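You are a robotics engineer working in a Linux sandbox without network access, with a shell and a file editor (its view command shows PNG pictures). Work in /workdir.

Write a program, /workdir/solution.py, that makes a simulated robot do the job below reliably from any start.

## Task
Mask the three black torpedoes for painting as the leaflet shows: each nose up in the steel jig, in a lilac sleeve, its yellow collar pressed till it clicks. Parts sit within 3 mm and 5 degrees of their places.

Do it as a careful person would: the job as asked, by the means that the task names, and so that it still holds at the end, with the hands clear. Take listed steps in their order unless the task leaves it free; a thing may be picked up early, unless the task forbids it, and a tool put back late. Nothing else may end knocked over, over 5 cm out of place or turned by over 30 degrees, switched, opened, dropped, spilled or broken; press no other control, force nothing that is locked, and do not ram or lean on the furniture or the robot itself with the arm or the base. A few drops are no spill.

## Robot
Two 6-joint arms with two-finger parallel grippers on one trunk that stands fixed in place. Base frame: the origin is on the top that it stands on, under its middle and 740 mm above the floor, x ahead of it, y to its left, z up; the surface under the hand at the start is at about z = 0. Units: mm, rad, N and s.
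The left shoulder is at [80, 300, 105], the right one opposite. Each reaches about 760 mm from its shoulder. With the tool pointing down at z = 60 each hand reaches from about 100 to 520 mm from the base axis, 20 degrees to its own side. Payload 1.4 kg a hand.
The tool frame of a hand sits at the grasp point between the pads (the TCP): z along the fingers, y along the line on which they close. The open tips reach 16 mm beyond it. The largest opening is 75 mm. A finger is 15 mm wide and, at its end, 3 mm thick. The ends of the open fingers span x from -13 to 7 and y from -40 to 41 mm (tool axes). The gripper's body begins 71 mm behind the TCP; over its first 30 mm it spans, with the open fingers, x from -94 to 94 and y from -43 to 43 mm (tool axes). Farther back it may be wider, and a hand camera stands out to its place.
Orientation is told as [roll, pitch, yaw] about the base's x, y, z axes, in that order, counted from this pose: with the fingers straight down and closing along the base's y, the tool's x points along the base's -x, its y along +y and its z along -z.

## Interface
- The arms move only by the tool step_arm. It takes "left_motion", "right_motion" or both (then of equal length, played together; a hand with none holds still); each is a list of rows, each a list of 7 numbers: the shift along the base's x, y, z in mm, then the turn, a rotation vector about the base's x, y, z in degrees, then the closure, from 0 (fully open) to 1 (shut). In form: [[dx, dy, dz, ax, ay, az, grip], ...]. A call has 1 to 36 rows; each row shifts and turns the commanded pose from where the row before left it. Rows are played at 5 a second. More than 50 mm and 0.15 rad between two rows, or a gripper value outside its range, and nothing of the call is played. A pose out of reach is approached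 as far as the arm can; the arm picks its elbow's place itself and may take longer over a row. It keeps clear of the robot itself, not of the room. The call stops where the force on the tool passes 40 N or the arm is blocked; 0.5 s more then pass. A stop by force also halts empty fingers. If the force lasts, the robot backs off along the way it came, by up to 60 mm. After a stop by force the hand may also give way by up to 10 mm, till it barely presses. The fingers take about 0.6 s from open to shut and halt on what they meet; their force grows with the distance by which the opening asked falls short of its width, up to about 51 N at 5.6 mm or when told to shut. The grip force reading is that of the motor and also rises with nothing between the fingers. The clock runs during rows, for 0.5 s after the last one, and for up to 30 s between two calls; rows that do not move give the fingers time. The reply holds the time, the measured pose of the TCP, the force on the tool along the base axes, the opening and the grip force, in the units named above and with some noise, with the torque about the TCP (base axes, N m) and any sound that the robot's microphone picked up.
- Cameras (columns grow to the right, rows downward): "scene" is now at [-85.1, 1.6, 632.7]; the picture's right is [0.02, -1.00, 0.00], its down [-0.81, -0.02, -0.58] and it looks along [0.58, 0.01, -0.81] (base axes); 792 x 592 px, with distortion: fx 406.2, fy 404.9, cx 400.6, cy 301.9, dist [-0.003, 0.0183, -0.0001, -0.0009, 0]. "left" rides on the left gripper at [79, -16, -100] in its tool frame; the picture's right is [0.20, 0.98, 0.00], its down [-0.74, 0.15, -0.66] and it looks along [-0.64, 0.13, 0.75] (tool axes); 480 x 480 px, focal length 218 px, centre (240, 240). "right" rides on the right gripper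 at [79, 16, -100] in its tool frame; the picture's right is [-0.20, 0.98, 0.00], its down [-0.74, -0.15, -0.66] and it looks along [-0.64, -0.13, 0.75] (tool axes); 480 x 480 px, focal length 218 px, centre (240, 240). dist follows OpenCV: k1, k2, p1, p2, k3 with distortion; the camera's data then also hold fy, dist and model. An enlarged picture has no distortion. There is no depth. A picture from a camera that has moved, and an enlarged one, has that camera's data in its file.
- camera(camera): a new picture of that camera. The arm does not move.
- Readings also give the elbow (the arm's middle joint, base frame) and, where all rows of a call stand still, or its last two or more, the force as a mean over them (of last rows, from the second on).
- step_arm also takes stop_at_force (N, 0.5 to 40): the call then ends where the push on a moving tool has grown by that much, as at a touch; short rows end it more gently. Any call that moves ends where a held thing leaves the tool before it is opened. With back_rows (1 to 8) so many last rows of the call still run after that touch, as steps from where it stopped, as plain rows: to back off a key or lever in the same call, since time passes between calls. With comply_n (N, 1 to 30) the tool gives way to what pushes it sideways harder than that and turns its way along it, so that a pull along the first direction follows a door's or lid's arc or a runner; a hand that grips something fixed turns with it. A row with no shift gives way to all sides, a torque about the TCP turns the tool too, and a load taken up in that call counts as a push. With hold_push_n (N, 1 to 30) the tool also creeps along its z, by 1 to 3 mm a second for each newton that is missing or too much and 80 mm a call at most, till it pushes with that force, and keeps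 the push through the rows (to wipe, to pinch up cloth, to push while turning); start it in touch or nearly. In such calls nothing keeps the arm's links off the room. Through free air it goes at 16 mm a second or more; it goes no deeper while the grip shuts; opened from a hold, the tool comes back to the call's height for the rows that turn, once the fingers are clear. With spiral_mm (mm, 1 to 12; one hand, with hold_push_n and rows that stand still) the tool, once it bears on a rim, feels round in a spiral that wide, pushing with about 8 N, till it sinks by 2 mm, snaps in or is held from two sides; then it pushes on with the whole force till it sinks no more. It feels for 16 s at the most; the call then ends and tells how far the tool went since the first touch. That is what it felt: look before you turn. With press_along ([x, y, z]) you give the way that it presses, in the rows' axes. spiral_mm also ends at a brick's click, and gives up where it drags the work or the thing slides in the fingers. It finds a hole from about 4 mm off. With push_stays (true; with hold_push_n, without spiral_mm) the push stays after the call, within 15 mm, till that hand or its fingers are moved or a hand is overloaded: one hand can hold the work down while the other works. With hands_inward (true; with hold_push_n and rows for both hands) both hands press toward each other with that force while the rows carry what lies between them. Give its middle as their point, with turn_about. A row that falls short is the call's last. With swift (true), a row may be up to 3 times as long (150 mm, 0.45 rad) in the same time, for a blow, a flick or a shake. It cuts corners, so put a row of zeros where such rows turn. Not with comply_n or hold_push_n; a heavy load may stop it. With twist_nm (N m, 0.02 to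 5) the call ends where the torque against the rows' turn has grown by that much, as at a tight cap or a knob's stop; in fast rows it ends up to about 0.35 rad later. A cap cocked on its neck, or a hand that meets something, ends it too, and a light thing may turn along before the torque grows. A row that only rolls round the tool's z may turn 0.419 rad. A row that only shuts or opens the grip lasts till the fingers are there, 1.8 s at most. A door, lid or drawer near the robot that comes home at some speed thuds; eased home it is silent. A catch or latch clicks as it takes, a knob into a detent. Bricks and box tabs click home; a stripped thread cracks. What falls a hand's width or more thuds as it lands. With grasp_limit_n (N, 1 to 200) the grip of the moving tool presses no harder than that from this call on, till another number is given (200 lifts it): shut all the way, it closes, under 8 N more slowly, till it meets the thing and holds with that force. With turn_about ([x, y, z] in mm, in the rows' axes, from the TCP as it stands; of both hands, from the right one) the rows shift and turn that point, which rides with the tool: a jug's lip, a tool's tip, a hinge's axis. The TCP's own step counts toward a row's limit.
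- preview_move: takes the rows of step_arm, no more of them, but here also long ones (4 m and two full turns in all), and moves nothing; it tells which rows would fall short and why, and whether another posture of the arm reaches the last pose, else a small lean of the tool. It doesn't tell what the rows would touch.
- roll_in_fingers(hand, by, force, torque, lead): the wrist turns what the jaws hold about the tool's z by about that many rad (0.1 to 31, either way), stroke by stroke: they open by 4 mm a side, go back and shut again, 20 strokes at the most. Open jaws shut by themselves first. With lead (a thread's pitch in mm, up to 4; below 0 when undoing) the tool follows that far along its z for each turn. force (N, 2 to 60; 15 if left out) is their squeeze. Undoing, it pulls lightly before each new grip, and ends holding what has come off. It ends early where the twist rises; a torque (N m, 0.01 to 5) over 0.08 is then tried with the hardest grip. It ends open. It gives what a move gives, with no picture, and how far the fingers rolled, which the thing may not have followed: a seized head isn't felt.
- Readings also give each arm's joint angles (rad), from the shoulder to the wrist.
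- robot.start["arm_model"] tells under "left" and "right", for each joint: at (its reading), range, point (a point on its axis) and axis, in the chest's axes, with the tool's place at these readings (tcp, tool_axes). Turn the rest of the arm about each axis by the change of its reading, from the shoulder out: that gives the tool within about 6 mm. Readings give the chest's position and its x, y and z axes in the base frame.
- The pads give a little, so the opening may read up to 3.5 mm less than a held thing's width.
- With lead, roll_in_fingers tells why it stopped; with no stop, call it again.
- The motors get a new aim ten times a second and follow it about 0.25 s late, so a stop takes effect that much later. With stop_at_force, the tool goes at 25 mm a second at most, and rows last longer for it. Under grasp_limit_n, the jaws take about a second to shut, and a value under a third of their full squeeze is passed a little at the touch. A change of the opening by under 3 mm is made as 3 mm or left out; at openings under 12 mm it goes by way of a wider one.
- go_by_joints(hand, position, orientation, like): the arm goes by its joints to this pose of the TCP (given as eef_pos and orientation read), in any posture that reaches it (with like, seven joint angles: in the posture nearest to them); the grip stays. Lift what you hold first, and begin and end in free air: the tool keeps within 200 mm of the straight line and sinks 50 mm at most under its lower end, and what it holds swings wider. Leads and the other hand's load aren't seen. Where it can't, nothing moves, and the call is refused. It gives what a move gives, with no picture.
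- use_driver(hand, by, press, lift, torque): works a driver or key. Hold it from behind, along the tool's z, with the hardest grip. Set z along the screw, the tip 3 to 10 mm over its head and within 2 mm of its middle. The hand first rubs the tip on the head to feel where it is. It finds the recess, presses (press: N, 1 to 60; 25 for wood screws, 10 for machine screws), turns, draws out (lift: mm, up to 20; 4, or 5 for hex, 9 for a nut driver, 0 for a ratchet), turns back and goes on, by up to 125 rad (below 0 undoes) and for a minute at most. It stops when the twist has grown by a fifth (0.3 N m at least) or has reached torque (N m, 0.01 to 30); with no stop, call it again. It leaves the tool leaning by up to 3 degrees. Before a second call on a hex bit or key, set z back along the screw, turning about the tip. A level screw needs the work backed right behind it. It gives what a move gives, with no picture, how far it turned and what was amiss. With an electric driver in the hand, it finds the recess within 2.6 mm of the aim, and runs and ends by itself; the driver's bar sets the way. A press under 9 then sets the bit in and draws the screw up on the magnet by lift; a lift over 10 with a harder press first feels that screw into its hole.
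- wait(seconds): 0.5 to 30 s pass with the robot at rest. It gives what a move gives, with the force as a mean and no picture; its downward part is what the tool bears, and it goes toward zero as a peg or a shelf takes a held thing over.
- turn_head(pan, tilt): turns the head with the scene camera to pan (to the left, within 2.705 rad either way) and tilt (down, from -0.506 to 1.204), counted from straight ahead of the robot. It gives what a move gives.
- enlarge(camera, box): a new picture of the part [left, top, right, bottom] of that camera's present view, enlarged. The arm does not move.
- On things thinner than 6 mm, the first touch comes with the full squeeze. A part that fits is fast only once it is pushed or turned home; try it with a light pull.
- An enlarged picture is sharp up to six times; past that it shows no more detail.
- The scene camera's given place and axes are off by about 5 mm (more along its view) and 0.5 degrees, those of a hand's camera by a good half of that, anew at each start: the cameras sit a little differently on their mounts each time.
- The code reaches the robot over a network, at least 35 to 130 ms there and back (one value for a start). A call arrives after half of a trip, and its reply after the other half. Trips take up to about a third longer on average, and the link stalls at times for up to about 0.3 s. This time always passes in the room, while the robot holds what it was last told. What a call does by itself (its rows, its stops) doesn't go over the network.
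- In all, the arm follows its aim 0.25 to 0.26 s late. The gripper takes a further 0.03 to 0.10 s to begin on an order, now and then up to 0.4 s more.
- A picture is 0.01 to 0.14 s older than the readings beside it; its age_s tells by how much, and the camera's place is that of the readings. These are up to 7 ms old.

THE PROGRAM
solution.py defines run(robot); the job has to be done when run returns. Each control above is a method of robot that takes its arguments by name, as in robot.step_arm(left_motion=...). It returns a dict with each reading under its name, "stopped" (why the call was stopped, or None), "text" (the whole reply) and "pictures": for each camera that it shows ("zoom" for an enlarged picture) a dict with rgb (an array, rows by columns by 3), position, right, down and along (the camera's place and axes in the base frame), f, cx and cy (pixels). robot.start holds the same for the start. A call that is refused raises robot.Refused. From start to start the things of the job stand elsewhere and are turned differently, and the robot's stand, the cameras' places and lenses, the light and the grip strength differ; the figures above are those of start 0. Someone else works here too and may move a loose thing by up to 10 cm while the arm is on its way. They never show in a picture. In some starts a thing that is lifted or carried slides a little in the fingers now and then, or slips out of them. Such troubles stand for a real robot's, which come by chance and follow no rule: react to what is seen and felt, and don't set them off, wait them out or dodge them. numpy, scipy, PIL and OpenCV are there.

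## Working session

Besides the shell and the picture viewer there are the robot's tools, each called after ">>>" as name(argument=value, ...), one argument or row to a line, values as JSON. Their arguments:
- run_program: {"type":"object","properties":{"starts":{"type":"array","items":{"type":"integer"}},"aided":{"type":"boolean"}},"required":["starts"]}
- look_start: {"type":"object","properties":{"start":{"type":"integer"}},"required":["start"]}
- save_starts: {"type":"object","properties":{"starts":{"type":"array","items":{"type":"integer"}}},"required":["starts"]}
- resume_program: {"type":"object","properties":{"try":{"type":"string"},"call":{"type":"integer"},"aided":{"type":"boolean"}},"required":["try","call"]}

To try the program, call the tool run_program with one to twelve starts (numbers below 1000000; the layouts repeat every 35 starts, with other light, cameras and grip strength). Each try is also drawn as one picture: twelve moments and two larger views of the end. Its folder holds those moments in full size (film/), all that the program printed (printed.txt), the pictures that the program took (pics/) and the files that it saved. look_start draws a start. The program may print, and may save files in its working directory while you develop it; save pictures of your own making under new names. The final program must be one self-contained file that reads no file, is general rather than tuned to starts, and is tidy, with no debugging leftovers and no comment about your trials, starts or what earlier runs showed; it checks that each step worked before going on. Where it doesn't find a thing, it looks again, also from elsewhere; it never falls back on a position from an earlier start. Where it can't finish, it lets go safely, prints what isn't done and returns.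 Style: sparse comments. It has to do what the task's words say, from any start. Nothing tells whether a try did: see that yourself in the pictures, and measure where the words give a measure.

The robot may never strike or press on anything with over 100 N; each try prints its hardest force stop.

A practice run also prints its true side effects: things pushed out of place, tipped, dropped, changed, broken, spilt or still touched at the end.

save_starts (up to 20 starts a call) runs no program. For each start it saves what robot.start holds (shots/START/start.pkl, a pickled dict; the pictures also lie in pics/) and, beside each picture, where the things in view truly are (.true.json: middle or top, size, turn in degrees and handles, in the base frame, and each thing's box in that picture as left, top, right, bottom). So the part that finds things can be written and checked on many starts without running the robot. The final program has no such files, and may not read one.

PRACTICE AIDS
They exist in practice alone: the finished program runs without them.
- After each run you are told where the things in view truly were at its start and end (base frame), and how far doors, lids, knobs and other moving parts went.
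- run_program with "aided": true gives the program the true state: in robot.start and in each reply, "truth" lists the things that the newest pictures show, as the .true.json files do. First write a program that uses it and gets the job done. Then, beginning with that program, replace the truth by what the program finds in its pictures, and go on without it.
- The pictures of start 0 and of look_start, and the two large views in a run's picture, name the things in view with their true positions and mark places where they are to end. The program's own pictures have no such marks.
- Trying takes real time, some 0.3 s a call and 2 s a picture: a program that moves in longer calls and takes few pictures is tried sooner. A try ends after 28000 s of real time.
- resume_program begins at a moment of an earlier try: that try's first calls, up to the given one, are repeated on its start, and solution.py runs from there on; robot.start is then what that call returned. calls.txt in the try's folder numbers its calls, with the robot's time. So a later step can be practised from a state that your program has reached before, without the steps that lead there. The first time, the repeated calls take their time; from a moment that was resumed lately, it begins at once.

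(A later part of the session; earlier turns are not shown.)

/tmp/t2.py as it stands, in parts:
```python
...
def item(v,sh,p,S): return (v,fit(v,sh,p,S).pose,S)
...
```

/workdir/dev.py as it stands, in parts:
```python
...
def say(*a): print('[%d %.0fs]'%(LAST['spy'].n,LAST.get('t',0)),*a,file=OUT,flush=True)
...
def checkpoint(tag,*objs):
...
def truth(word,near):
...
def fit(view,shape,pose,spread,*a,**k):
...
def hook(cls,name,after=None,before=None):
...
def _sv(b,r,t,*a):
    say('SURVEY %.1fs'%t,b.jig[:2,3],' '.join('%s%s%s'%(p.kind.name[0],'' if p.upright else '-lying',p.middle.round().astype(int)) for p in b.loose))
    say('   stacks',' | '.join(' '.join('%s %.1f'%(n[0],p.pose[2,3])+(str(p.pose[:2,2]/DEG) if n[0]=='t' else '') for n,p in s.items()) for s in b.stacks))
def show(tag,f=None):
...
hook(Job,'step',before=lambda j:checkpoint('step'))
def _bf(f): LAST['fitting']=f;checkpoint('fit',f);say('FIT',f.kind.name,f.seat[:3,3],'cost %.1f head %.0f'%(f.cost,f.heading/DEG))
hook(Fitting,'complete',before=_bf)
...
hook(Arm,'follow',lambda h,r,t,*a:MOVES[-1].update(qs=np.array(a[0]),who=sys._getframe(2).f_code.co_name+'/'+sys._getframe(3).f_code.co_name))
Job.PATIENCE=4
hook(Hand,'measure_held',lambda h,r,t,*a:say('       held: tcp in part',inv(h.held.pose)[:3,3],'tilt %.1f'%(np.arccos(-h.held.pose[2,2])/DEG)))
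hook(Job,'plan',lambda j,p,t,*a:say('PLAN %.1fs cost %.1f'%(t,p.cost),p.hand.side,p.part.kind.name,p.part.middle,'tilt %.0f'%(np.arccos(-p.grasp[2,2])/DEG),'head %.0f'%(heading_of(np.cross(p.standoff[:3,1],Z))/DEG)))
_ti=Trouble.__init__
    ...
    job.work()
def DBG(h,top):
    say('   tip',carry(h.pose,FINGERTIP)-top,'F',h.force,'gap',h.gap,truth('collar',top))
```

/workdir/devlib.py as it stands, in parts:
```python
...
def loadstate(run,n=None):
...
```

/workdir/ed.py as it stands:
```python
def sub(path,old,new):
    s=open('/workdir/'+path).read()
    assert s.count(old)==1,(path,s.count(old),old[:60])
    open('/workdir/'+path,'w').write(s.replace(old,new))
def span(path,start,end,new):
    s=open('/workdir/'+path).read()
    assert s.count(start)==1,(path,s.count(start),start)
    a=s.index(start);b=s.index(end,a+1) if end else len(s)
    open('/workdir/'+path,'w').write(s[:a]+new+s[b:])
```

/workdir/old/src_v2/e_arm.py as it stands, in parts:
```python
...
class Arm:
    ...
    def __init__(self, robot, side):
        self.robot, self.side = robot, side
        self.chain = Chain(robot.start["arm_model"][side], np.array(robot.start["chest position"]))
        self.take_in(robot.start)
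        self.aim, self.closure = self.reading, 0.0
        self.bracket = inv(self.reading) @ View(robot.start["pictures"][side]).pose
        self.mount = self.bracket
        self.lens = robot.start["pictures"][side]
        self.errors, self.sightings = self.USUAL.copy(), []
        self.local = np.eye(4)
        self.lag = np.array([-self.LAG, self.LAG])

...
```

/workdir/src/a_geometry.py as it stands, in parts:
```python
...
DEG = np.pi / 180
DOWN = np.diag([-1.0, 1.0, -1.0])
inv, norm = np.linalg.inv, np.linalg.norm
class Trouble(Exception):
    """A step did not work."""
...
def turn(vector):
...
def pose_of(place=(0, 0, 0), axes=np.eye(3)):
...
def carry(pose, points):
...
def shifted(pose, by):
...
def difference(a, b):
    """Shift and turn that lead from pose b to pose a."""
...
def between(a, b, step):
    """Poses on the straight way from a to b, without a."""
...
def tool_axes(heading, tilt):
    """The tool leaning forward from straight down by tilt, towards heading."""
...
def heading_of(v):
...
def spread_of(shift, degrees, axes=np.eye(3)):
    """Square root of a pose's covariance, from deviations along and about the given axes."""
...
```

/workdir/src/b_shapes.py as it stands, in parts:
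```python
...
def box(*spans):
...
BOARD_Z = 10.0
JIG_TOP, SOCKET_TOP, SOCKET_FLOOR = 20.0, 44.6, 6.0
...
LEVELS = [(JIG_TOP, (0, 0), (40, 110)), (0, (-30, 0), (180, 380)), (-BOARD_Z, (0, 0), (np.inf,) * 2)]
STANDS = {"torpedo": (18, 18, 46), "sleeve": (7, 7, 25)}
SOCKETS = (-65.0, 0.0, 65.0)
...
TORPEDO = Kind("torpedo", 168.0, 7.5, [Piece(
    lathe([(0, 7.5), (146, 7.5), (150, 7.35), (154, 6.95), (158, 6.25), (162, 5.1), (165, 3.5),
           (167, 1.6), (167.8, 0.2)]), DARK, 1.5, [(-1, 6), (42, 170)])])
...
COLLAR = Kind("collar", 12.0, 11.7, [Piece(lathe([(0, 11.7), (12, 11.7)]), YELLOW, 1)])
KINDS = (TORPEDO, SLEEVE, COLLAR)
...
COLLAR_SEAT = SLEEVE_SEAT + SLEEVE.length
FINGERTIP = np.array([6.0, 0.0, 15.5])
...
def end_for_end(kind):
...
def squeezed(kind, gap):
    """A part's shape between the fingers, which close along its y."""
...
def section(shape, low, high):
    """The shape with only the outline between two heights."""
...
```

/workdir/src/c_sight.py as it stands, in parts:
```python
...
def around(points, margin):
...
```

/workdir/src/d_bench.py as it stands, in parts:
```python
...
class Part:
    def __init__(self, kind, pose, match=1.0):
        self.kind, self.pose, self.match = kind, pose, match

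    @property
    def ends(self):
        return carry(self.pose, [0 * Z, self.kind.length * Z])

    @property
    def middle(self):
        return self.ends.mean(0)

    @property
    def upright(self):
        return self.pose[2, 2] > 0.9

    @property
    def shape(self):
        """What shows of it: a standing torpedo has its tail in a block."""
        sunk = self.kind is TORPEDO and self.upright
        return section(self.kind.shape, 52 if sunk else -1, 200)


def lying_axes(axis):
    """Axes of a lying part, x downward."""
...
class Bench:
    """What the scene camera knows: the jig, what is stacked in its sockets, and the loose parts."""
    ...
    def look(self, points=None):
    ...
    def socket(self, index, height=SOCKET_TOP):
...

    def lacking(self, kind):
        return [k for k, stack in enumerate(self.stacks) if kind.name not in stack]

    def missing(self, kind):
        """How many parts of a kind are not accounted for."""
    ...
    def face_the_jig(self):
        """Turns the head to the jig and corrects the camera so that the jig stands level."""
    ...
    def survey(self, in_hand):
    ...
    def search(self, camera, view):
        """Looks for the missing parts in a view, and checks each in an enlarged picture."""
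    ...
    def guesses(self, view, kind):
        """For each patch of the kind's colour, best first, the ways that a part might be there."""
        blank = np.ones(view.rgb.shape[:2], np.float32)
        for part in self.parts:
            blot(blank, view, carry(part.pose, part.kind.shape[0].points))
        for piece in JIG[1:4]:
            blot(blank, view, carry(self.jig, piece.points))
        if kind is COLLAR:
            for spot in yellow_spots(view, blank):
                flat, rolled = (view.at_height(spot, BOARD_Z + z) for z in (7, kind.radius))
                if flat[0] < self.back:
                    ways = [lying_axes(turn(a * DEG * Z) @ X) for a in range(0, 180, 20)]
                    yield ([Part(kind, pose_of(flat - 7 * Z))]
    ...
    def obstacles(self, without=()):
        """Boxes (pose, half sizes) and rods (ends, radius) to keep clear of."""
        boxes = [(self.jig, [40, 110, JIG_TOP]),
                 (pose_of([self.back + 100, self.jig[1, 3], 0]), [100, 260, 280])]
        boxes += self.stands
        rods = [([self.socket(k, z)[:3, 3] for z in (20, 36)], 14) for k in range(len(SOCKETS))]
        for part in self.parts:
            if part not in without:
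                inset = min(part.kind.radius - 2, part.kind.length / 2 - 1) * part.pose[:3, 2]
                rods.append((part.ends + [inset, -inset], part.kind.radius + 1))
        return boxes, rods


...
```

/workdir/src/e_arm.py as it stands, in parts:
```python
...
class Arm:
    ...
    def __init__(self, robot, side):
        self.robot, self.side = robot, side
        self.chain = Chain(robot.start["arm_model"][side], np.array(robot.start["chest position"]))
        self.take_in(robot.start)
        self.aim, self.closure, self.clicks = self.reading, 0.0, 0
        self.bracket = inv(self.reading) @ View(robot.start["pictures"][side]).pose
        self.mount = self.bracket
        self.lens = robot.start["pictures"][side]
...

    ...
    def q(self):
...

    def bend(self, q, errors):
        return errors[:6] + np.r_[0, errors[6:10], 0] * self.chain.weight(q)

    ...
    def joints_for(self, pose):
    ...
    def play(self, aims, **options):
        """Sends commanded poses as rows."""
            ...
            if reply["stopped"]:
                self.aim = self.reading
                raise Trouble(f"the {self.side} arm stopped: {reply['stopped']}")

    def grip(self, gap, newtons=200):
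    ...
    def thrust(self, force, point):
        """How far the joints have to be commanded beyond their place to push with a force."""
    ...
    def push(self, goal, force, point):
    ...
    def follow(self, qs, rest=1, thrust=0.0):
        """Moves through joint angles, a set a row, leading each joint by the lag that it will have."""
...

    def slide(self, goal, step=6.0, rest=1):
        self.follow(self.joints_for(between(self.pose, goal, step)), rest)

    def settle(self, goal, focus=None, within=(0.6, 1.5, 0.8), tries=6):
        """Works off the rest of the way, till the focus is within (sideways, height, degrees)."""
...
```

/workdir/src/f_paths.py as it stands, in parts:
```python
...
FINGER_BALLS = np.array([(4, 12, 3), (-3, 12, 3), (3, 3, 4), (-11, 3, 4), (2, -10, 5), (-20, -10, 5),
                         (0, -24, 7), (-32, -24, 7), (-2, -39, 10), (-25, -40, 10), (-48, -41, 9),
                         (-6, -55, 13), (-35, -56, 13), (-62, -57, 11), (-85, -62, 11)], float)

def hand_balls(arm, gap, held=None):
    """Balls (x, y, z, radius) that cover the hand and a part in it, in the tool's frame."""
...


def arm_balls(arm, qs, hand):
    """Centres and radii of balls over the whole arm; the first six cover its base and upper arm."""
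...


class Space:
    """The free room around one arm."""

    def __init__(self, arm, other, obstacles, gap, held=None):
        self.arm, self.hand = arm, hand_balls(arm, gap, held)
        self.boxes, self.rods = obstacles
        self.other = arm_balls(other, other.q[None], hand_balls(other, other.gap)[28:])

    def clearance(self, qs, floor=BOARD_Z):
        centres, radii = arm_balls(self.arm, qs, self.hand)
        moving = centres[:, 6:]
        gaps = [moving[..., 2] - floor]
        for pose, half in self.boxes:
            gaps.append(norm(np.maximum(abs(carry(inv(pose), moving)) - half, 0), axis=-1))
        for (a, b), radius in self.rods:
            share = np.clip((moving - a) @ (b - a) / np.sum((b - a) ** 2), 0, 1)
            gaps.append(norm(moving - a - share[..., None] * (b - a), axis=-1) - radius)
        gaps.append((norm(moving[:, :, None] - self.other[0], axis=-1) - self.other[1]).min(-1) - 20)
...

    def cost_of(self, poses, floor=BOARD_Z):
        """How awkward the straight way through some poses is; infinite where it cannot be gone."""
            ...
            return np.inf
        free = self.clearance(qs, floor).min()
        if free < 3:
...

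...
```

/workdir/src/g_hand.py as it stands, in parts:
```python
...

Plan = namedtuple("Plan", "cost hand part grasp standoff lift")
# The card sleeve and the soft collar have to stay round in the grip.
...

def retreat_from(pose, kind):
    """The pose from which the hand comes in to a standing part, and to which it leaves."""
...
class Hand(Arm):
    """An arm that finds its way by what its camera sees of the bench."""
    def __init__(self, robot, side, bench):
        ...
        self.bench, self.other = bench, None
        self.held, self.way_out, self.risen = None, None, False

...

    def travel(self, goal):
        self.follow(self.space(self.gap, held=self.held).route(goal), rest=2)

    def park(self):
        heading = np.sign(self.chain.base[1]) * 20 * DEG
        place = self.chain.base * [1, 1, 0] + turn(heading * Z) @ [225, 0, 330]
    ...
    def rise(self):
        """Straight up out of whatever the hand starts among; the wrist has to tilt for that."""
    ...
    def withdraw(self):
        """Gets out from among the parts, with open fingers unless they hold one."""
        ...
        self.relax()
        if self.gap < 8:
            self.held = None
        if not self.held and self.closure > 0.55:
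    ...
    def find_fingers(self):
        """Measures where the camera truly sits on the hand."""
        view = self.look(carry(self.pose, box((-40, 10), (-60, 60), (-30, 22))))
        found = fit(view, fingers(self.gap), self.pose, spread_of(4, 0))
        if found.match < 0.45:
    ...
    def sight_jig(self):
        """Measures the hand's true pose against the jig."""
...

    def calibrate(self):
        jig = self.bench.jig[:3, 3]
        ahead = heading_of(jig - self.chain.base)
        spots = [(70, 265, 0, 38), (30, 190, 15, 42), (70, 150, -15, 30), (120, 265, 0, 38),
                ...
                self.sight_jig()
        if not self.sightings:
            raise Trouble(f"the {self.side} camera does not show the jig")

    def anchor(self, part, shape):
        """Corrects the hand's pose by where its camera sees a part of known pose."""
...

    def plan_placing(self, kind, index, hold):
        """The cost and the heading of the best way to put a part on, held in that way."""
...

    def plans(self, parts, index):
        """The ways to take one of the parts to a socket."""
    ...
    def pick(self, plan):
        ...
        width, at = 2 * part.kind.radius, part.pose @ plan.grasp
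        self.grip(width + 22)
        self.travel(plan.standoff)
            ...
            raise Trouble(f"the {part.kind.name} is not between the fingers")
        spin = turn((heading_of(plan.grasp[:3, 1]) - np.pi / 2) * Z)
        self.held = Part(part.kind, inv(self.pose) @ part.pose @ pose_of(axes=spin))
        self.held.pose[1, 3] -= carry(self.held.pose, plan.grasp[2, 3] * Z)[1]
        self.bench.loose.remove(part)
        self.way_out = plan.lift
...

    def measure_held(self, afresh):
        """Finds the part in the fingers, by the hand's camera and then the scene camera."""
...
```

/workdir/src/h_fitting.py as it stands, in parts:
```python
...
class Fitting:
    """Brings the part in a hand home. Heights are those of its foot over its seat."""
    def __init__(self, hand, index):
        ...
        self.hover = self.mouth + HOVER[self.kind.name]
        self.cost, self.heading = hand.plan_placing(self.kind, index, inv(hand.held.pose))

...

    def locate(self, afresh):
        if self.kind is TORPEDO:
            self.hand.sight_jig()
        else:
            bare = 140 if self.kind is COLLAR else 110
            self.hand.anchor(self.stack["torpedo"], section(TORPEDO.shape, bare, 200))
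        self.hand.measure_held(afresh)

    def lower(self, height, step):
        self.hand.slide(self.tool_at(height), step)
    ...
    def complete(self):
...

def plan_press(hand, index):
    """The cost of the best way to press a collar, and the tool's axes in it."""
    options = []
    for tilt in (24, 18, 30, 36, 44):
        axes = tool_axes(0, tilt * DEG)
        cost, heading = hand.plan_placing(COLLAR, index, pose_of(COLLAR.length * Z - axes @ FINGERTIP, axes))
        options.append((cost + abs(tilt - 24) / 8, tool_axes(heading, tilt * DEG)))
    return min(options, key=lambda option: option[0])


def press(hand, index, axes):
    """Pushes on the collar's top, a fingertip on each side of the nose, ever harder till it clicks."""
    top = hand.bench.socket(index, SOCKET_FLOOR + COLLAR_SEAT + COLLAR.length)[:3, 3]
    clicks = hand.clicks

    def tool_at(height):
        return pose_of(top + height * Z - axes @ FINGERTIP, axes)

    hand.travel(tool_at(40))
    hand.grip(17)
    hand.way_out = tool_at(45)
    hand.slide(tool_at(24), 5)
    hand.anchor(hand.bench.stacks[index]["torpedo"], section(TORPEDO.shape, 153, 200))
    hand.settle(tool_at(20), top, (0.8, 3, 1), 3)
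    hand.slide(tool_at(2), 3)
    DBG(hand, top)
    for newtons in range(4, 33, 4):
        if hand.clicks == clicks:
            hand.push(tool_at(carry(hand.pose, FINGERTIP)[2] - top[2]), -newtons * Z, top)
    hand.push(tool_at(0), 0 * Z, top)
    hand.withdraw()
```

```bash
cd /workdir && python3 - <<'E'
from ed import *
F='src/f_paths.py'
span(F,"def hand_balls(arm, gap, held=None):","def arm_balls",'''def hand_balls(arm, gap):
    """Balls (x, y, z, radius) that cover the hand, in the tool's frame."""
    balls = [(x, side * (gap / 2 + r), z, r) for x, z, r in FINGER_BALLS for side in (1, -1)]
    balls += [(x, y, -81, 20) for x in (-15, -44, -75) for y in (-28, 0, 28)]
    balls += [(-44, 0, -115, 36), (-44, 0, -160, 38)]
    return balls + [(x, arm.bracket[1, 3], -109, r) for x, r in ((86, 20), (55, 10), (35, 10), (10, 12))]


def part_balls(part):
    heights = np.arange(6, part.kind.length, 12)[:, None]
    return [(*centre, part.kind.radius + 1) for centre in carry(part.pose, heights * Z)]


''')
span(F,"class Space:","        for (a, b), radius in self.rods:",'''class Space:
    """The free room around one arm. The fingertips and what they hold may touch down on ground."""

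    def __init__(self, arm, other, obstacles, gap, held, ground):
        hand, load = hand_balls(arm, gap), part_balls(held) if held else []
        self.arm, self.hand, self.ground = arm, hand + load, ground
        self.tips = np.array([False] * 6 + [ball[2] > -15 for ball in hand] + [True] * len(load))
        self.boxes, self.rods = obstacles
        self.other = arm_balls(other, other.q[None], hand_balls(other, other.gap)[::3])

    def clearance(self, qs):
        centres, radii = arm_balls(self.arm, qs, self.hand)
        moving, gaps = centres[:, 6:], []
        for pose, half in self.boxes:
            gap = norm(np.maximum(abs(carry(inv(pose), moving)) - half, 0), axis=-1)
            gaps.append(np.where(self.tips & (pose[2, 3] + half[2] < self.ground + 5), np.inf, gap))
''')
sub(F,"def cost_of(self, poses, floor=BOARD_Z):","def cost_of(self, poses):")
sub(F,"self.clearance(qs, floor).min()","self.clearance(qs).min()")

D='src/d_bench.py'
span(D,"        boxes = [(self.jig, [40, 110, JIG_TOP]),","        for part in self.parts:\n            if part not in without",'''        boxes, rods = [(pose_of(-500 * Z), [np.inf, np.inf, 500])], [HEAD_POLE]
        if self.jig is None:
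            return boxes, rods
        boxes += [(self.jig @ pose_of([*middle, top - 50]), [*half, 50]) for top, middle, half in LEVELS[:2]]
        boxes += [(pose_of([self.back + 100, self.jig[1, 3], 0]), [100, 260, 280]), *self.stands]
        rods += [([self.socket(k, z)[:3, 3] for z in (20, 36)], 14) for k in range(len(SOCKETS))]
''')
sub('src/b_shapes.py',"STANDS = {","HEAD_POLE = (np.array([(0.0, 0.0, 0.0), (-30.0, 0.0, 600.0)]), 50)\nSTANDS = {")

G='src/g_hand.py'
span(G,'Plan = namedtuple','def retreat_from','''Plan = namedtuple("Plan", "cost hand part hold at standoff lift")
# The card sleeve and the soft collar have to stay round in the grip.
SQUEEZE = {"torpedo": 35, "sleeve": 6, "collar": 2}
HOVER = {"torpedo": 32, "sleeve": 22, "collar": 20}
# Ways to hold a part: the tool's angle to its axis, the TCP's place along and behind it, a cost.
STANDING = {"torpedo": [(45, 110, 0, 0), (50, 105, 0, 0.2), (56, 96, 0, 1.5), (62, 90, 0, 3)],
            "sleeve": [(45, 78, 0, 0), (52, 78, 0, 0.3), (35, 82, 0, 0.5), (60, 78, 0, 1.5),
                       (20, 86, 0, 3)],
            "collar": [(24, 19.5, 3, 0), (30, 19.3, 4, 0.7), (15, 19.5, 1, 1), (36, 18.8, 5, 1.5),
                       (44, 18, 6.5, 3), (0, 19.5, -2, 3), (-20, 18.3, -6, 4)]}
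LYING = {"torpedo": [(70, 88, 11.5, 0), (64, 89, 11.5, 0.5), (64, 112, 11.5, 3), (85, 84, 11.5, 4),
                     (70, 64, 11.5, 4)],
         "sleeve": [(70, 62, 9.5, 0), (64, 62, 9.5, 0.5), (66, 86, 9.5, 1.5), (66, 40, 9.5, 3),
                    (85, 50, 9.5, 4)],
         "collar": [(70, 9, 8, 0), (64, 10, 8, 0.5), (85, 6, 8, 4)]}
# The cost of having to put a part down and take it anew.
REGRASP = 40


''')
span(G,'        self.held, self.way_out, self.risen','    def travel','''        self.held, self.way_out = None, None
        self.risen = self.calibrated = False

    def space(self, gap, without=(), held=None, ground=-np.inf):
        return Space(self, self.other, self.bench.obstacles(without), gap, held, ground)

''')
sub(G,'''    def park(self):
        heading = np.sign(self.chain.base[1]) * 20 * DEG''','''    def park(self, outward=20):
        heading = np.sign(self.chain.base[1]) * outward * DEG''')
sub(G,'''        if self.gap < 8:
            self.held = None''','''        if self.held and (self.dropped or self.gap < 1.2 * self.held.kind.radius):
            self.held = None''')
sub(G,"self.pose, spread_of(4, 0))","self.pose, spread_of(4, 0.3), view.place)")
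sub(G,'''        if not self.sightings:
            raise Trouble(f"the {self.side} camera does not show the jig")
''','''        if not self.sightings:
            raise Trouble(f"the {self.side} camera does not show the jig")
        self.calibrated = True
''')
sub(G,'''    def calibrate(self):
''','''    def calibrate(self):
        self.other.park()
''')
span(G,"    def anchor(self, part, shape):","    def plan_placing",'''    def anchor(self, part, shape, needed=True):
        """Corrects the hand's pose by where its camera sees a part of known pose."""
        low, high = max(shape[0].spans[0][0], 0), min(shape[0].spans[-1][1], part.kind.length)
        view = self.look(around(carry(part.pose, [low * Z, high * Z]), part.kind.radius + 14))
        found = fit(view, shape, part.pose, spread_of([3, 3, 2], 0.4), self.pose[:3, 3])
        if found.match > 0.55:
            self.local = part.pose @ inv(found.pose) @ self.local
        elif needed:
            raise Trouble(f"the {part.kind.name} is not where it was")

    def examine(self, part):
        """A fallen part may lie on something: two cameras together tell its height and slope."""
        self.park()
        self.sight_jig()
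        ends, spread = around(part.ends, 40), spread_of(10, [6, 8, 0], part.pose[:3, :3])
        far = fit(self.bench.look(ends), part.shape, part.pose, spread, part.middle)
        near = fit(self.look(ends), part.shape, far.pose, far.spread, part.middle, 1.0)
        if near.match * near.seen > 0.55:
            part.pose = pose_of(near.pose[:3, 3], lying_axes(near.pose[:3, 2]))

''')
span(G,"    def plans(self, parts, index):","        self.grip(width + 22)",'''    def best_socket(self, kind, hold):
        """Cost and index; the farthest comes first, so that the hand need not reach over it later."""
        order = sorted(self.bench.lacking(kind),
                       key=lambda k: -norm(self.bench.socket(k)[:3, 3] - self.chain.base))
        return min((self.plan_placing(kind, k, hold)[0] + 5 * rank, k) for rank, k in enumerate(order))

    def grasps(self, part, way):
        """The cost, the hold and the tool's pose of each grasp of a part in one way."""
        tilt, height, back, cost = way
        hold = pose_of([-back, 0, height], tool_axes(0, tilt * DEG))
        if part.upright:
            ahead = heading_of(part.middle - self.chain.base) - heading_of(part.pose[:3, 0])
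            return [(cost + aside ** 2 / 2, hold, part.pose @ pose_of(axes=turn((ahead + aside) * Z)) @ hold)
                    for aside in np.arange(-120, 121, 15) * DEG]
        reverse = end_for_end(part.kind) @ hold
        return [(cost, hold, part.pose @ hold),
                (cost, reverse if part.kind is TORPEDO else hold, part.pose @ reverse)]

    def plans(self, parts):
        """The ways to take one of the parts to a socket."""
        placings = {}
        for part in parts:
            kind = part.kind
            space = self.space(2 * kind.radius + 22, without=[part], ground=part.ground)
            for way in (STANDING if part.upright else LYING)[kind.name]:
                for cost, hold, at in self.grasps(part, way):
                    standoff = retreat_from(at, kind) if part.upright else shifted(at, 50 * Z)
                    lift = shifted(at, (68 if kind is TORPEDO else 40) * Z)
                    cost += space.cost_of([standoff, at, lift])
                    if cost < np.inf:
                        key = hold.tobytes()
                        if key not in placings:
                            placings[key] = min(self.best_socket(kind, hold)[0], REGRASP)
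                        yield Plan(cost + placings[key], self, part, hold, at, standoff, lift)

    def pick(self, plan):
        part, at = plan.part, plan.at
        width = 2 * part.kind.radius
''')
span(G,"        spin = turn((heading_of(plan.grasp","        self.bench.loose.remove",'''        self.held, self.dropped = Part(part.kind, inv(self.pose) @ at @ inv(plan.hold)), False
        self.held.pose[1, 3] -= carry(self.held.pose, plan.hold[2, 3] * Z)[1]
''')
span(G,"    def measure_held(self, afresh):",None,'''    def ways_down(self):
        """For each way to rest the held part on the board before the jig, its cost and the tool's way."""
        kind, ways = self.held.kind, {}
        space = self.space(44, held=self.held, ground=BOARD_Z)
        spots = carry(self.bench.jig, box((-150, -100), range(-300, 301, 60), [2]))
        for spot, pitch in itertools.product(spots[abs(spots[:, 1]) < 200], (0, 90, 70)):
            found = []
            for heading in np.arange(0, 360, 30) * DEG if pitch or kind is not TORPEDO else []:
                axes = turn(heading * Z) @ turn(pitch * DEG * Y)
                foot = spot - axes[:, 2] * [1, 1, 0] * kind.length / 2 - kind.radius * axes[2, 0] * Z
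                at = pose_of(foot, axes) @ inv(self.held.pose)
                way = [shifted(at, 45 * Z), at, shifted(at, 50 * Z) if pitch else retreat_from(at, kind)]
                cost = space.cost_of(way) + {0: 0, 90: 5, 70: 30}[pitch]
                if cost < np.inf:
                    found.append((Part(kind, pose_of(foot, axes)), (cost, way)))
            ways.update(sorted(found, key=lambda item: item[1][0])[:None if pitch else 1])
        return ways

    def put_down(self):
        """Sets the held part down, if possible so that it can be taken well again."""
        ways = self.ways_down()
        if not ways:
            raise Trouble(f"there is no room to put the {self.held.kind.name} down")
        again = dict.fromkeys(ways, 2 * REGRASP)
        for hand in (self, self.other) if self.bench.lacking(self.held.kind) else ():
            for plan in hand.plans(ways):
                again[plan.part] = min(again[plan.part], plan.cost)
        above, at, away = ways[min(ways, key=lambda part: ways[part][0] + again[part])][1]
        self.travel(above)
        self.sight_jig()
        self.way_out = above
        self.slide(shifted(at, 8 * Z))
        self.slide(at, 2)
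        self.held, self.way_out = None, away
        self.withdraw()

    def measure_held(self, afresh):
        """Finds the part in the fingers, by the hand's camera and then the scene camera."""
        kind, tool = self.held.kind, self.pose
        top = kind.length + 1 if kind is COLLAR else inv(self.held.pose)[2, 3] - 18
        # Close over its socket, a torpedo's tail cannot be told from the dark bore.
        shape = section(squeezed(kind, self.gap), 10 if kind is TORPEDO and not afresh else -1, top)
        ends = around(carry(tool @ self.held.pose, [0 * Z, top * Z]), kind.radius + 18)
        spreads = ([size * spread_of([3, 0.5, 3], [0.7, 3, 0.7], tool[:3, :3]) for size in (1, 2.5)]
                   if afresh else [spread_of(0.4, 0.2)])
        view = self.look(ends)
        fits = [fit(view, shape, self.pose @ self.held.pose, spread, tool[:3, 3]) for spread in spreads]
        near = fits[-1] if fits[-1].match > fits[0].match + 0.04 else fits[0]
        if near.match < 0.4:
            raise Trouble(f"the {kind.name} does not show in the fingers")
        far = fit(self.bench.look(ends), shape, near.pose, near.spread, tool[:3, 3], 0.2)
        self.held.pose = inv(self.pose) @ (far if far.match > 0.4 else near).pose

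''')
sub(D,'''    @property
    def shape(self):''','''    @property
    def ground(self):
        """The height of what it rests on."""
        return self.pose[2, 3] if self.upright else self.middle[2] - self.kind.radius

    @property
    def shape(self):''')
A='src/e_arm.py'
sub(A,"self.aim, self.closure, self.clicks = self.reading, 0.0, 0","self.aim, self.closure = self.reading, 0.0\n        self.clicks, self.dropped = 0, False")
sub(A,'''                self.aim = self.reading
''','''                self.aim = self.reading
                self.dropped |= "left the tool" in reply["stopped"]
''')
sub(A,"    def bend(self, q, errors):",'''    @property
    def tip(self):
        return carry(self.pose, FINGERTIP)

    def bend(self, q, errors):''')
sub(A,'''    def slide(self, goal, step=6.0, rest=1):
        self.follow(self.joints_for(between(self.pose, goal, step)), rest)''','''    def slide(self, goal, step=6.0, thrust=0.0):
        self.follow(self.joints_for(between(self.pose, goal, step)), thrust=thrust)''')

H='src/h_fitting.py'
sub(H,"self.cost, self.heading = hand.plan_placing(self.kind, index, inv(hand.held.pose))","_, self.heading = hand.plan_placing(self.kind, index, inv(hand.held.pose))")
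span(H,"    def locate(self, afresh):","    def lower",'''    def locate(self, afresh):
        if self.kind is not TORPEDO:
            bare = 140 if self.kind is COLLAR else 110
            self.hand.anchor(self.stack["torpedo"], section(TORPEDO.shape, bare, 200), afresh)
        elif not self.hand.sight_jig() and afresh:
            raise Trouble("the jig is not where it was")
        self.hand.measure_held(afresh)

''')
span(H,"def plan_press",None,'''def plan_press(hand, index):
    """The cost of the best way to press a collar, and the tool's axes in it."""
    options = []
    reach = norm(hand.bench.socket(index)[:3, 3] - hand.chain.base)
    for tilt in (24, 18, 30, 36, 44, 52):
        axes = tool_axes(0, tilt * DEG)
        cost, heading = hand.plan_placing(COLLAR, index, pose_of(COLLAR.length * Z - axes @ FINGERTIP, axes))
        options.append((cost + abs(tilt - 24) / 8 + reach / 150, tool_axes(heading, tilt * DEG)))
    return min(options, key=lambda option: option[0])


def press(hand, index, axes, most):
    """Pushes on the collar's top, a fingertip on each side of the nose, ever harder till it clicks.

    Under a light push, it then draws the torpedo plumb in its socket's play.
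    """
    torpedo, clicks = hand.bench.stacks[index]["torpedo"], hand.clicks
    top = carry(torpedo.pose, (COLLAR_SEAT + COLLAR.length) * Z)

    def tool_at(tip):
        return pose_of(tip - axes @ FINGERTIP, axes)

    hand.travel(tool_at(top + 40 * Z))
    hand.grip(17)
    hand.way_out = tool_at(top + 45 * Z)
    hand.slide(tool_at(top + 24 * Z), 5)
    hand.anchor(torpedo, section(TORPEDO.shape, 153, 200))
    hand.settle(tool_at(top + 20 * Z), top, (0.8, 3, 1), 3)
    hand.slide(tool_at(top + 2 * Z), 3)
    plumb = (hand.tip - hand.bench.sway(index))[:2]
    for newtons in range(4, most + 1, 4):
        if hand.clicks == clicks:
            hand.push(tool_at(np.r_[plumb, hand.tip[2]]), -newtons * Z, top)
    hand.slide(tool_at(np.r_[plumb, hand.tip[2]]), 1, hand.thrust(-3 * Z, top))
    hand.withdraw()

''')
sub(D,"    def lacking(self, kind):",'''    def sway(self, index):
        """How far a torpedo stands off its socket's axis at the collar's top."""
        top = (COLLAR_SEAT + COLLAR.length) * Z
        return carry(self.stacks[index]["torpedo"].pose, top) - carry(self.socket(index, SOCKET_FLOOR), top)

    def lacking(self, kind):''')
E
cat > src/i_job.py <<'E'

# ---------------------------------------------------------------- the job

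class Job:
    STEPS, SETBACKS_IN_A_ROW = 60, 6

    def __init__(self, robot):
        self.bench = Bench(robot)
        self.setbacks = (Trouble, robot.Refused)
        left, right = self.hands = [Hand(robot, side, self.bench) for side in ("left", "right")]
        left.other, right.other = right, left
        self.clicked, self.presses = set(), [0] * len(SOCKETS)
        self.tried, self.fittings = [], 0

    @property
    def holder(self):
        return next((hand for hand in self.hands if hand.held), None)

    def clear_hands(self):
        for hand in self.hands:
            if not hand.risen:
                hand.rise()
            elif hand.closure > 0.55 or hand.way_out is not None:
                hand.withdraw()
        for hand in self.hands:
            hand.park()

    def take_stock(self):
        self.clear_hands()
        for hand in self.hands:
            if hand.mount is hand.bracket:
                hand.find_fingers()
        if self.bench.jig is None:
            self.bench.face_the_jig()
        self.bench.survey([hand.held for hand in self.hands if hand.held])
        self.clicked -= set(self.bench.lacking(COLLAR))
        self.seek()

    def seek(self):
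        """Looks for missing parts with the hands' cameras, and past the arms in other postures."""
        for outward, hand in itertools.product((-20, 60), self.hands):
            if any(self.bench.missing(kind) > 0 for kind in KINDS):
                hand.other.park()
                if not hand.calibrated:
                    hand.calibrate()
                hand.park(outward)
                hand.sight_jig()
                for camera in (self.bench, hand):
                    self.bench.search(camera, camera.look())

    def plan(self, parts):
        """The best plan for a hand that knows its errors; grasps that have failed come last."""
        def cost(plan):
            return plan.cost + 6 * sum(
                norm(difference(plan.at, at) * [1, 1, 1, 50, 50, 50]) < 20 for at in self.tried)

        for hand in self.hands:
            hand.park()
        while True:
            plan = min((plan for hand in self.hands for plan in hand.plans(parts)), key=cost, default=None)
            if plan is None:
                raise Trouble(f"no {parts[0].kind.name} is within reach")
            if plan.hand.calibrated:
                return plan
            plan.hand.calibrate()

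    def fetch(self, kind):
        parts = [part for part in self.bench.loose if part.kind is kind]
        if not parts:
            raise Trouble(f"a {kind.name} is nowhere to be seen")
        plan = self.plan(parts)
        if not plan.part.upright:
            plan.hand.examine(plan.part)
            plan = self.plan([plan.part])
        self.tried.append(plan.at)
        self.fittings = 0
        plan.hand.other.park()
        plan.hand.pick(plan)

    def fit_part(self, kind):
        if not self.holder:
            self.fetch(kind)
        hand = self.holder
        cost, index = hand.best_socket(kind, inv(hand.held.pose))
        self.fittings += 1
        if hand.held.kind is kind and cost < REGRASP and self.fittings <= 2:
            Fitting(hand, index).complete()
        else:
            hand.put_down()

    def press_collar(self, index):
        cost, axes, hand = min(((*plan_press(hand, index), hand) for hand in self.hands),
                               key=lambda option: option[0])
        if cost == np.inf:
            raise Trouble("the collar cannot be reached for pressing")
        if not hand.calibrated:
            hand.calibrate()
        clicks = hand.clicks
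        self.presses[index] += 1
        try:
            press(hand, index, axes, 4 if index in self.clicked else 32)
        finally:
            if hand.clicks > clicks:
                self.clicked.add(index)

    def faults(self, index):
        stack = self.bench.stacks[index]
        faults = [f"no {kind.name}" for kind in KINDS if kind.name not in stack]
        if "collar" in stack and index not in self.clicked:
            faults.append("the collar has not clicked")
        if "collar" in stack and norm(self.bench.sway(index)[:2]) > 2:
            faults.append("the torpedo leans")
        return faults

    def step(self):
        """Does the next thing; returns whether there was any left."""
        self.take_stock()
        for index, stack in enumerate(self.bench.stacks):
            if len(stack) == len(KINDS) and self.faults(index) and self.presses[index] < 4:
                self.press_collar(index)
                return True
        for kind in KINDS:
            if self.bench.lacking(kind):
                self.fit_part(kind)
                return True
        return False

    def work(self):
        setbacks = 0
        for _ in range(self.STEPS):
            try:
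                if setbacks == self.SETBACKS_IN_A_ROW or not self.step():
                    return
                setbacks = 0
            except self.setbacks as setback:
                print(setback)
                setbacks += 1

    def leave(self):
        """Sets down what is still held, clears the hands and tells what is not done."""
        try:
            self.clear_hands()
            if self.holder:
                self.holder.put_down()
                self.clear_hands()
        except self.setbacks as setback:
            print(setback)
        faults = [f"{name} socket: {', '.join(self.faults(index))}"
                  for index, name in enumerate(("right", "middle", "left")) if self.faults(index)]
        print("Not done: " + "; ".join(faults) if faults else "All three torpedoes are masked.")


def run(robot):
    job = Job(robot)
    job.work()
    job.leave()
E
python3 - <<'E'
from ed import *
sub('dev.py',"'cost %.1f head %.0f'%(f.cost,f.heading/DEG))","'head %.0f'%(f.heading/DEG))")
sub('dev.py',"Job.PATIENCE=4","Job.SETBACKS_IN_A_ROW=4;Job.STEPS=26")
sub('dev.py',"-p.grasp[2,2]","-p.hold[2,2]")
span('dev.py',"def DBG(h,top):",None,'''_press=press
def press(h,i,axes,most):
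    say('PRESS',h.side,i,most,'tilt %.0f'%(np.arccos(-axes[2,2])/DEG),'sway',h.bench.sway(i));LAST['top']=h.bench.socket(i,SOCKET_FLOOR+COLLAR_SEAT+12)[:3,3]
    try: _press(h,i,axes,most)
    finally: LAST['top']=None
def _sl(h,r,t,*a):
    if LAST.get('top') is not None: say('   slid',h.tip-LAST['top'],'F',h.force,'gap',h.gap,truth('collar',LAST['top']))
hook(Arm,'slide',_sl)
hook(Hand,'put_down',lambda h,r,t,*a:say('PUT DOWN %.1fs'%t,h.pose[:3,3]),before=lambda h:checkpoint('down',h))
hook(Hand,'examine',lambda h,r,t,p:say('   examined',p.ends.ravel(),truth(p.kind.name,p.middle)),before=lambda h,p:say('   examine ',p.ends.ravel()))
hook(Bench,'check_guesses',lambda b,r,t,c,g:c is b or say('   hand guess',g[0].kind.name,g[0].middle,'->',b.loose[-1].middle if b.loose else ''))
hook(Hand,'park',lambda h,r,t,*a:a and say('SEEK',h.side,a))
''')
sub('dev.py',"(str(p.pose[:2,2]/DEG) if n[0]=='t' else '') for n,p in s.items()) for s in b.stacks))","(str(b.sway(i)[:2]) if n[0]=='t' else '')+(' '+truth('collar',p.middle) if n[0]=='c' else '') for n,p in s.items()) for i,s in enumerate(b.stacks)))")
E
./build.sh && cat > /tmp/map.py <<'E'
import sys;sys.path.insert(0,'/workdir')
from devlib import *
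import time
j=loadstate('011_start10');b=j.bench;b.in_hand=[]
b.loose=[]
def one(xy):
    p=Part(COLLAR,pose_of([*xy,10]))
    P=[min(h.plans([p]),key=lambda p:p.cost,default=None) for h in j.hands]
    P=[p for p in P if p]
    if not P: return '    -   '
    p=min(P,key=lambda p:p.cost);return '%s%+03d/%02d '%(p.hand.side[0],round(np.arcsin(p.hold[0,2])/DEG),p.cost)
t=time.time();print(one((142,-202)),time.time()-t)
from multiprocessing import Pool
ys=range(-540,1,30)
with Pool() as pool:
    print('    '+''.join('%6d  '%y for y in ys))
    for x in range(270,70,-20): print(x,''.join(pool.map(one,[(x,y) for y in ys])))
E
nproc; OMP_NUM_THREADS=1 python3 /tmp/map.py
```

```text
2
l+44/44  0.5232715606689453
      -540    -510    -480    -450    -420    -390    -360    -330    -300    -270    -240    -210    -180    -150    -120     -90     -60     -30       0  
270 r+24/00 r+24/00 r+24/00 r+24/00 r+24/00 r+24/00 r+24/00 r+24/00 r+24/00 r+36/05 r+36/03 r+36/02 r+36/02 r+36/02 r+36/02 r+36/02 r+36/02 r+30/01 r+24/00 
250 r+24/00 r+24/00 r+24/00 r+24/00 r+24/00 r+24/00 r+24/00 r+24/00 r+24/00 r+30/01 r+30/00 r+30/00 r+24/00 r+30/00 r+30/00 r+30/01 r+24/00 r+24/00 r+24/00 
230 r+24/00 r+24/00 r+24/00 r+24/00 r+24/00 r+24/00 r+24/00 r+24/00 r+24/00 r+24/00 r+24/00 r+24/00 r+24/00 r+24/00 r+24/00 r+24/00 r+24/00 r+24/00 r+24/00 
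210 r+24/00 r+24/00 r+24/00 r+24/00 r+24/00 r+24/00 r+24/00 r+24/01 r+24/02 r+24/02 r+24/00 r+24/00 r+24/00 r+24/00 r+24/00 r+24/00 r+24/00 r+24/00 r+24/00 
190 r+24/00 r+24/00 r+24/00 r+24/00 r+24/00 r+24/01 r+24/04 r+24/11 r+00/44 r+24/11 r+24/04 r+24/01 r+24/00 r+24/00 r+24/00 r+24/00 r+24/00 r+24/00 r+24/00 
170 r+24/00 r+24/00 r+24/00 r+24/00 r+24/00 r+24/05 r-20/45 r-20/48 r-20/50 r-20/48 r-20/47 r+24/05 r+24/00 r+24/00 r+24/00 r+24/00 r+24/00 r+24/00 r+24/00 
150 r+24/00 r+24/00 r+24/00 r+24/00 r+24/02 r-20/45 r-20/51     -       -       -   l+44/50 l+44/44 r+24/02 r+24/00 r+24/00 r+24/00 r+24/00 r+24/00 r+24/00 
130 r+24/00 r+24/00 r+24/00 r+24/00 r+24/07 r-20/48     -       -       -       -       -   l+44/45 r+24/07 r+24/00 r+24/00 r+24/00 r+24/00 r+24/00 r+24/00 
110 r+24/00 r+24/00 r+24/00 r+24/01 r+00/44 r-20/53     -       -       -       -       -   l+44/49 l+36/41 r+24/01 r+24/00 r+24/00 r+24/00 r+24/01 r+30/02 
90 r+24/00 r+24/00 r+24/00 r+24/01 r-20/45     -       -       -       -       -       -   l+44/50 l+36/43 r+24/02 r+24/00 r+24/00 r+36/02 r+36/04 r+44/05 
```

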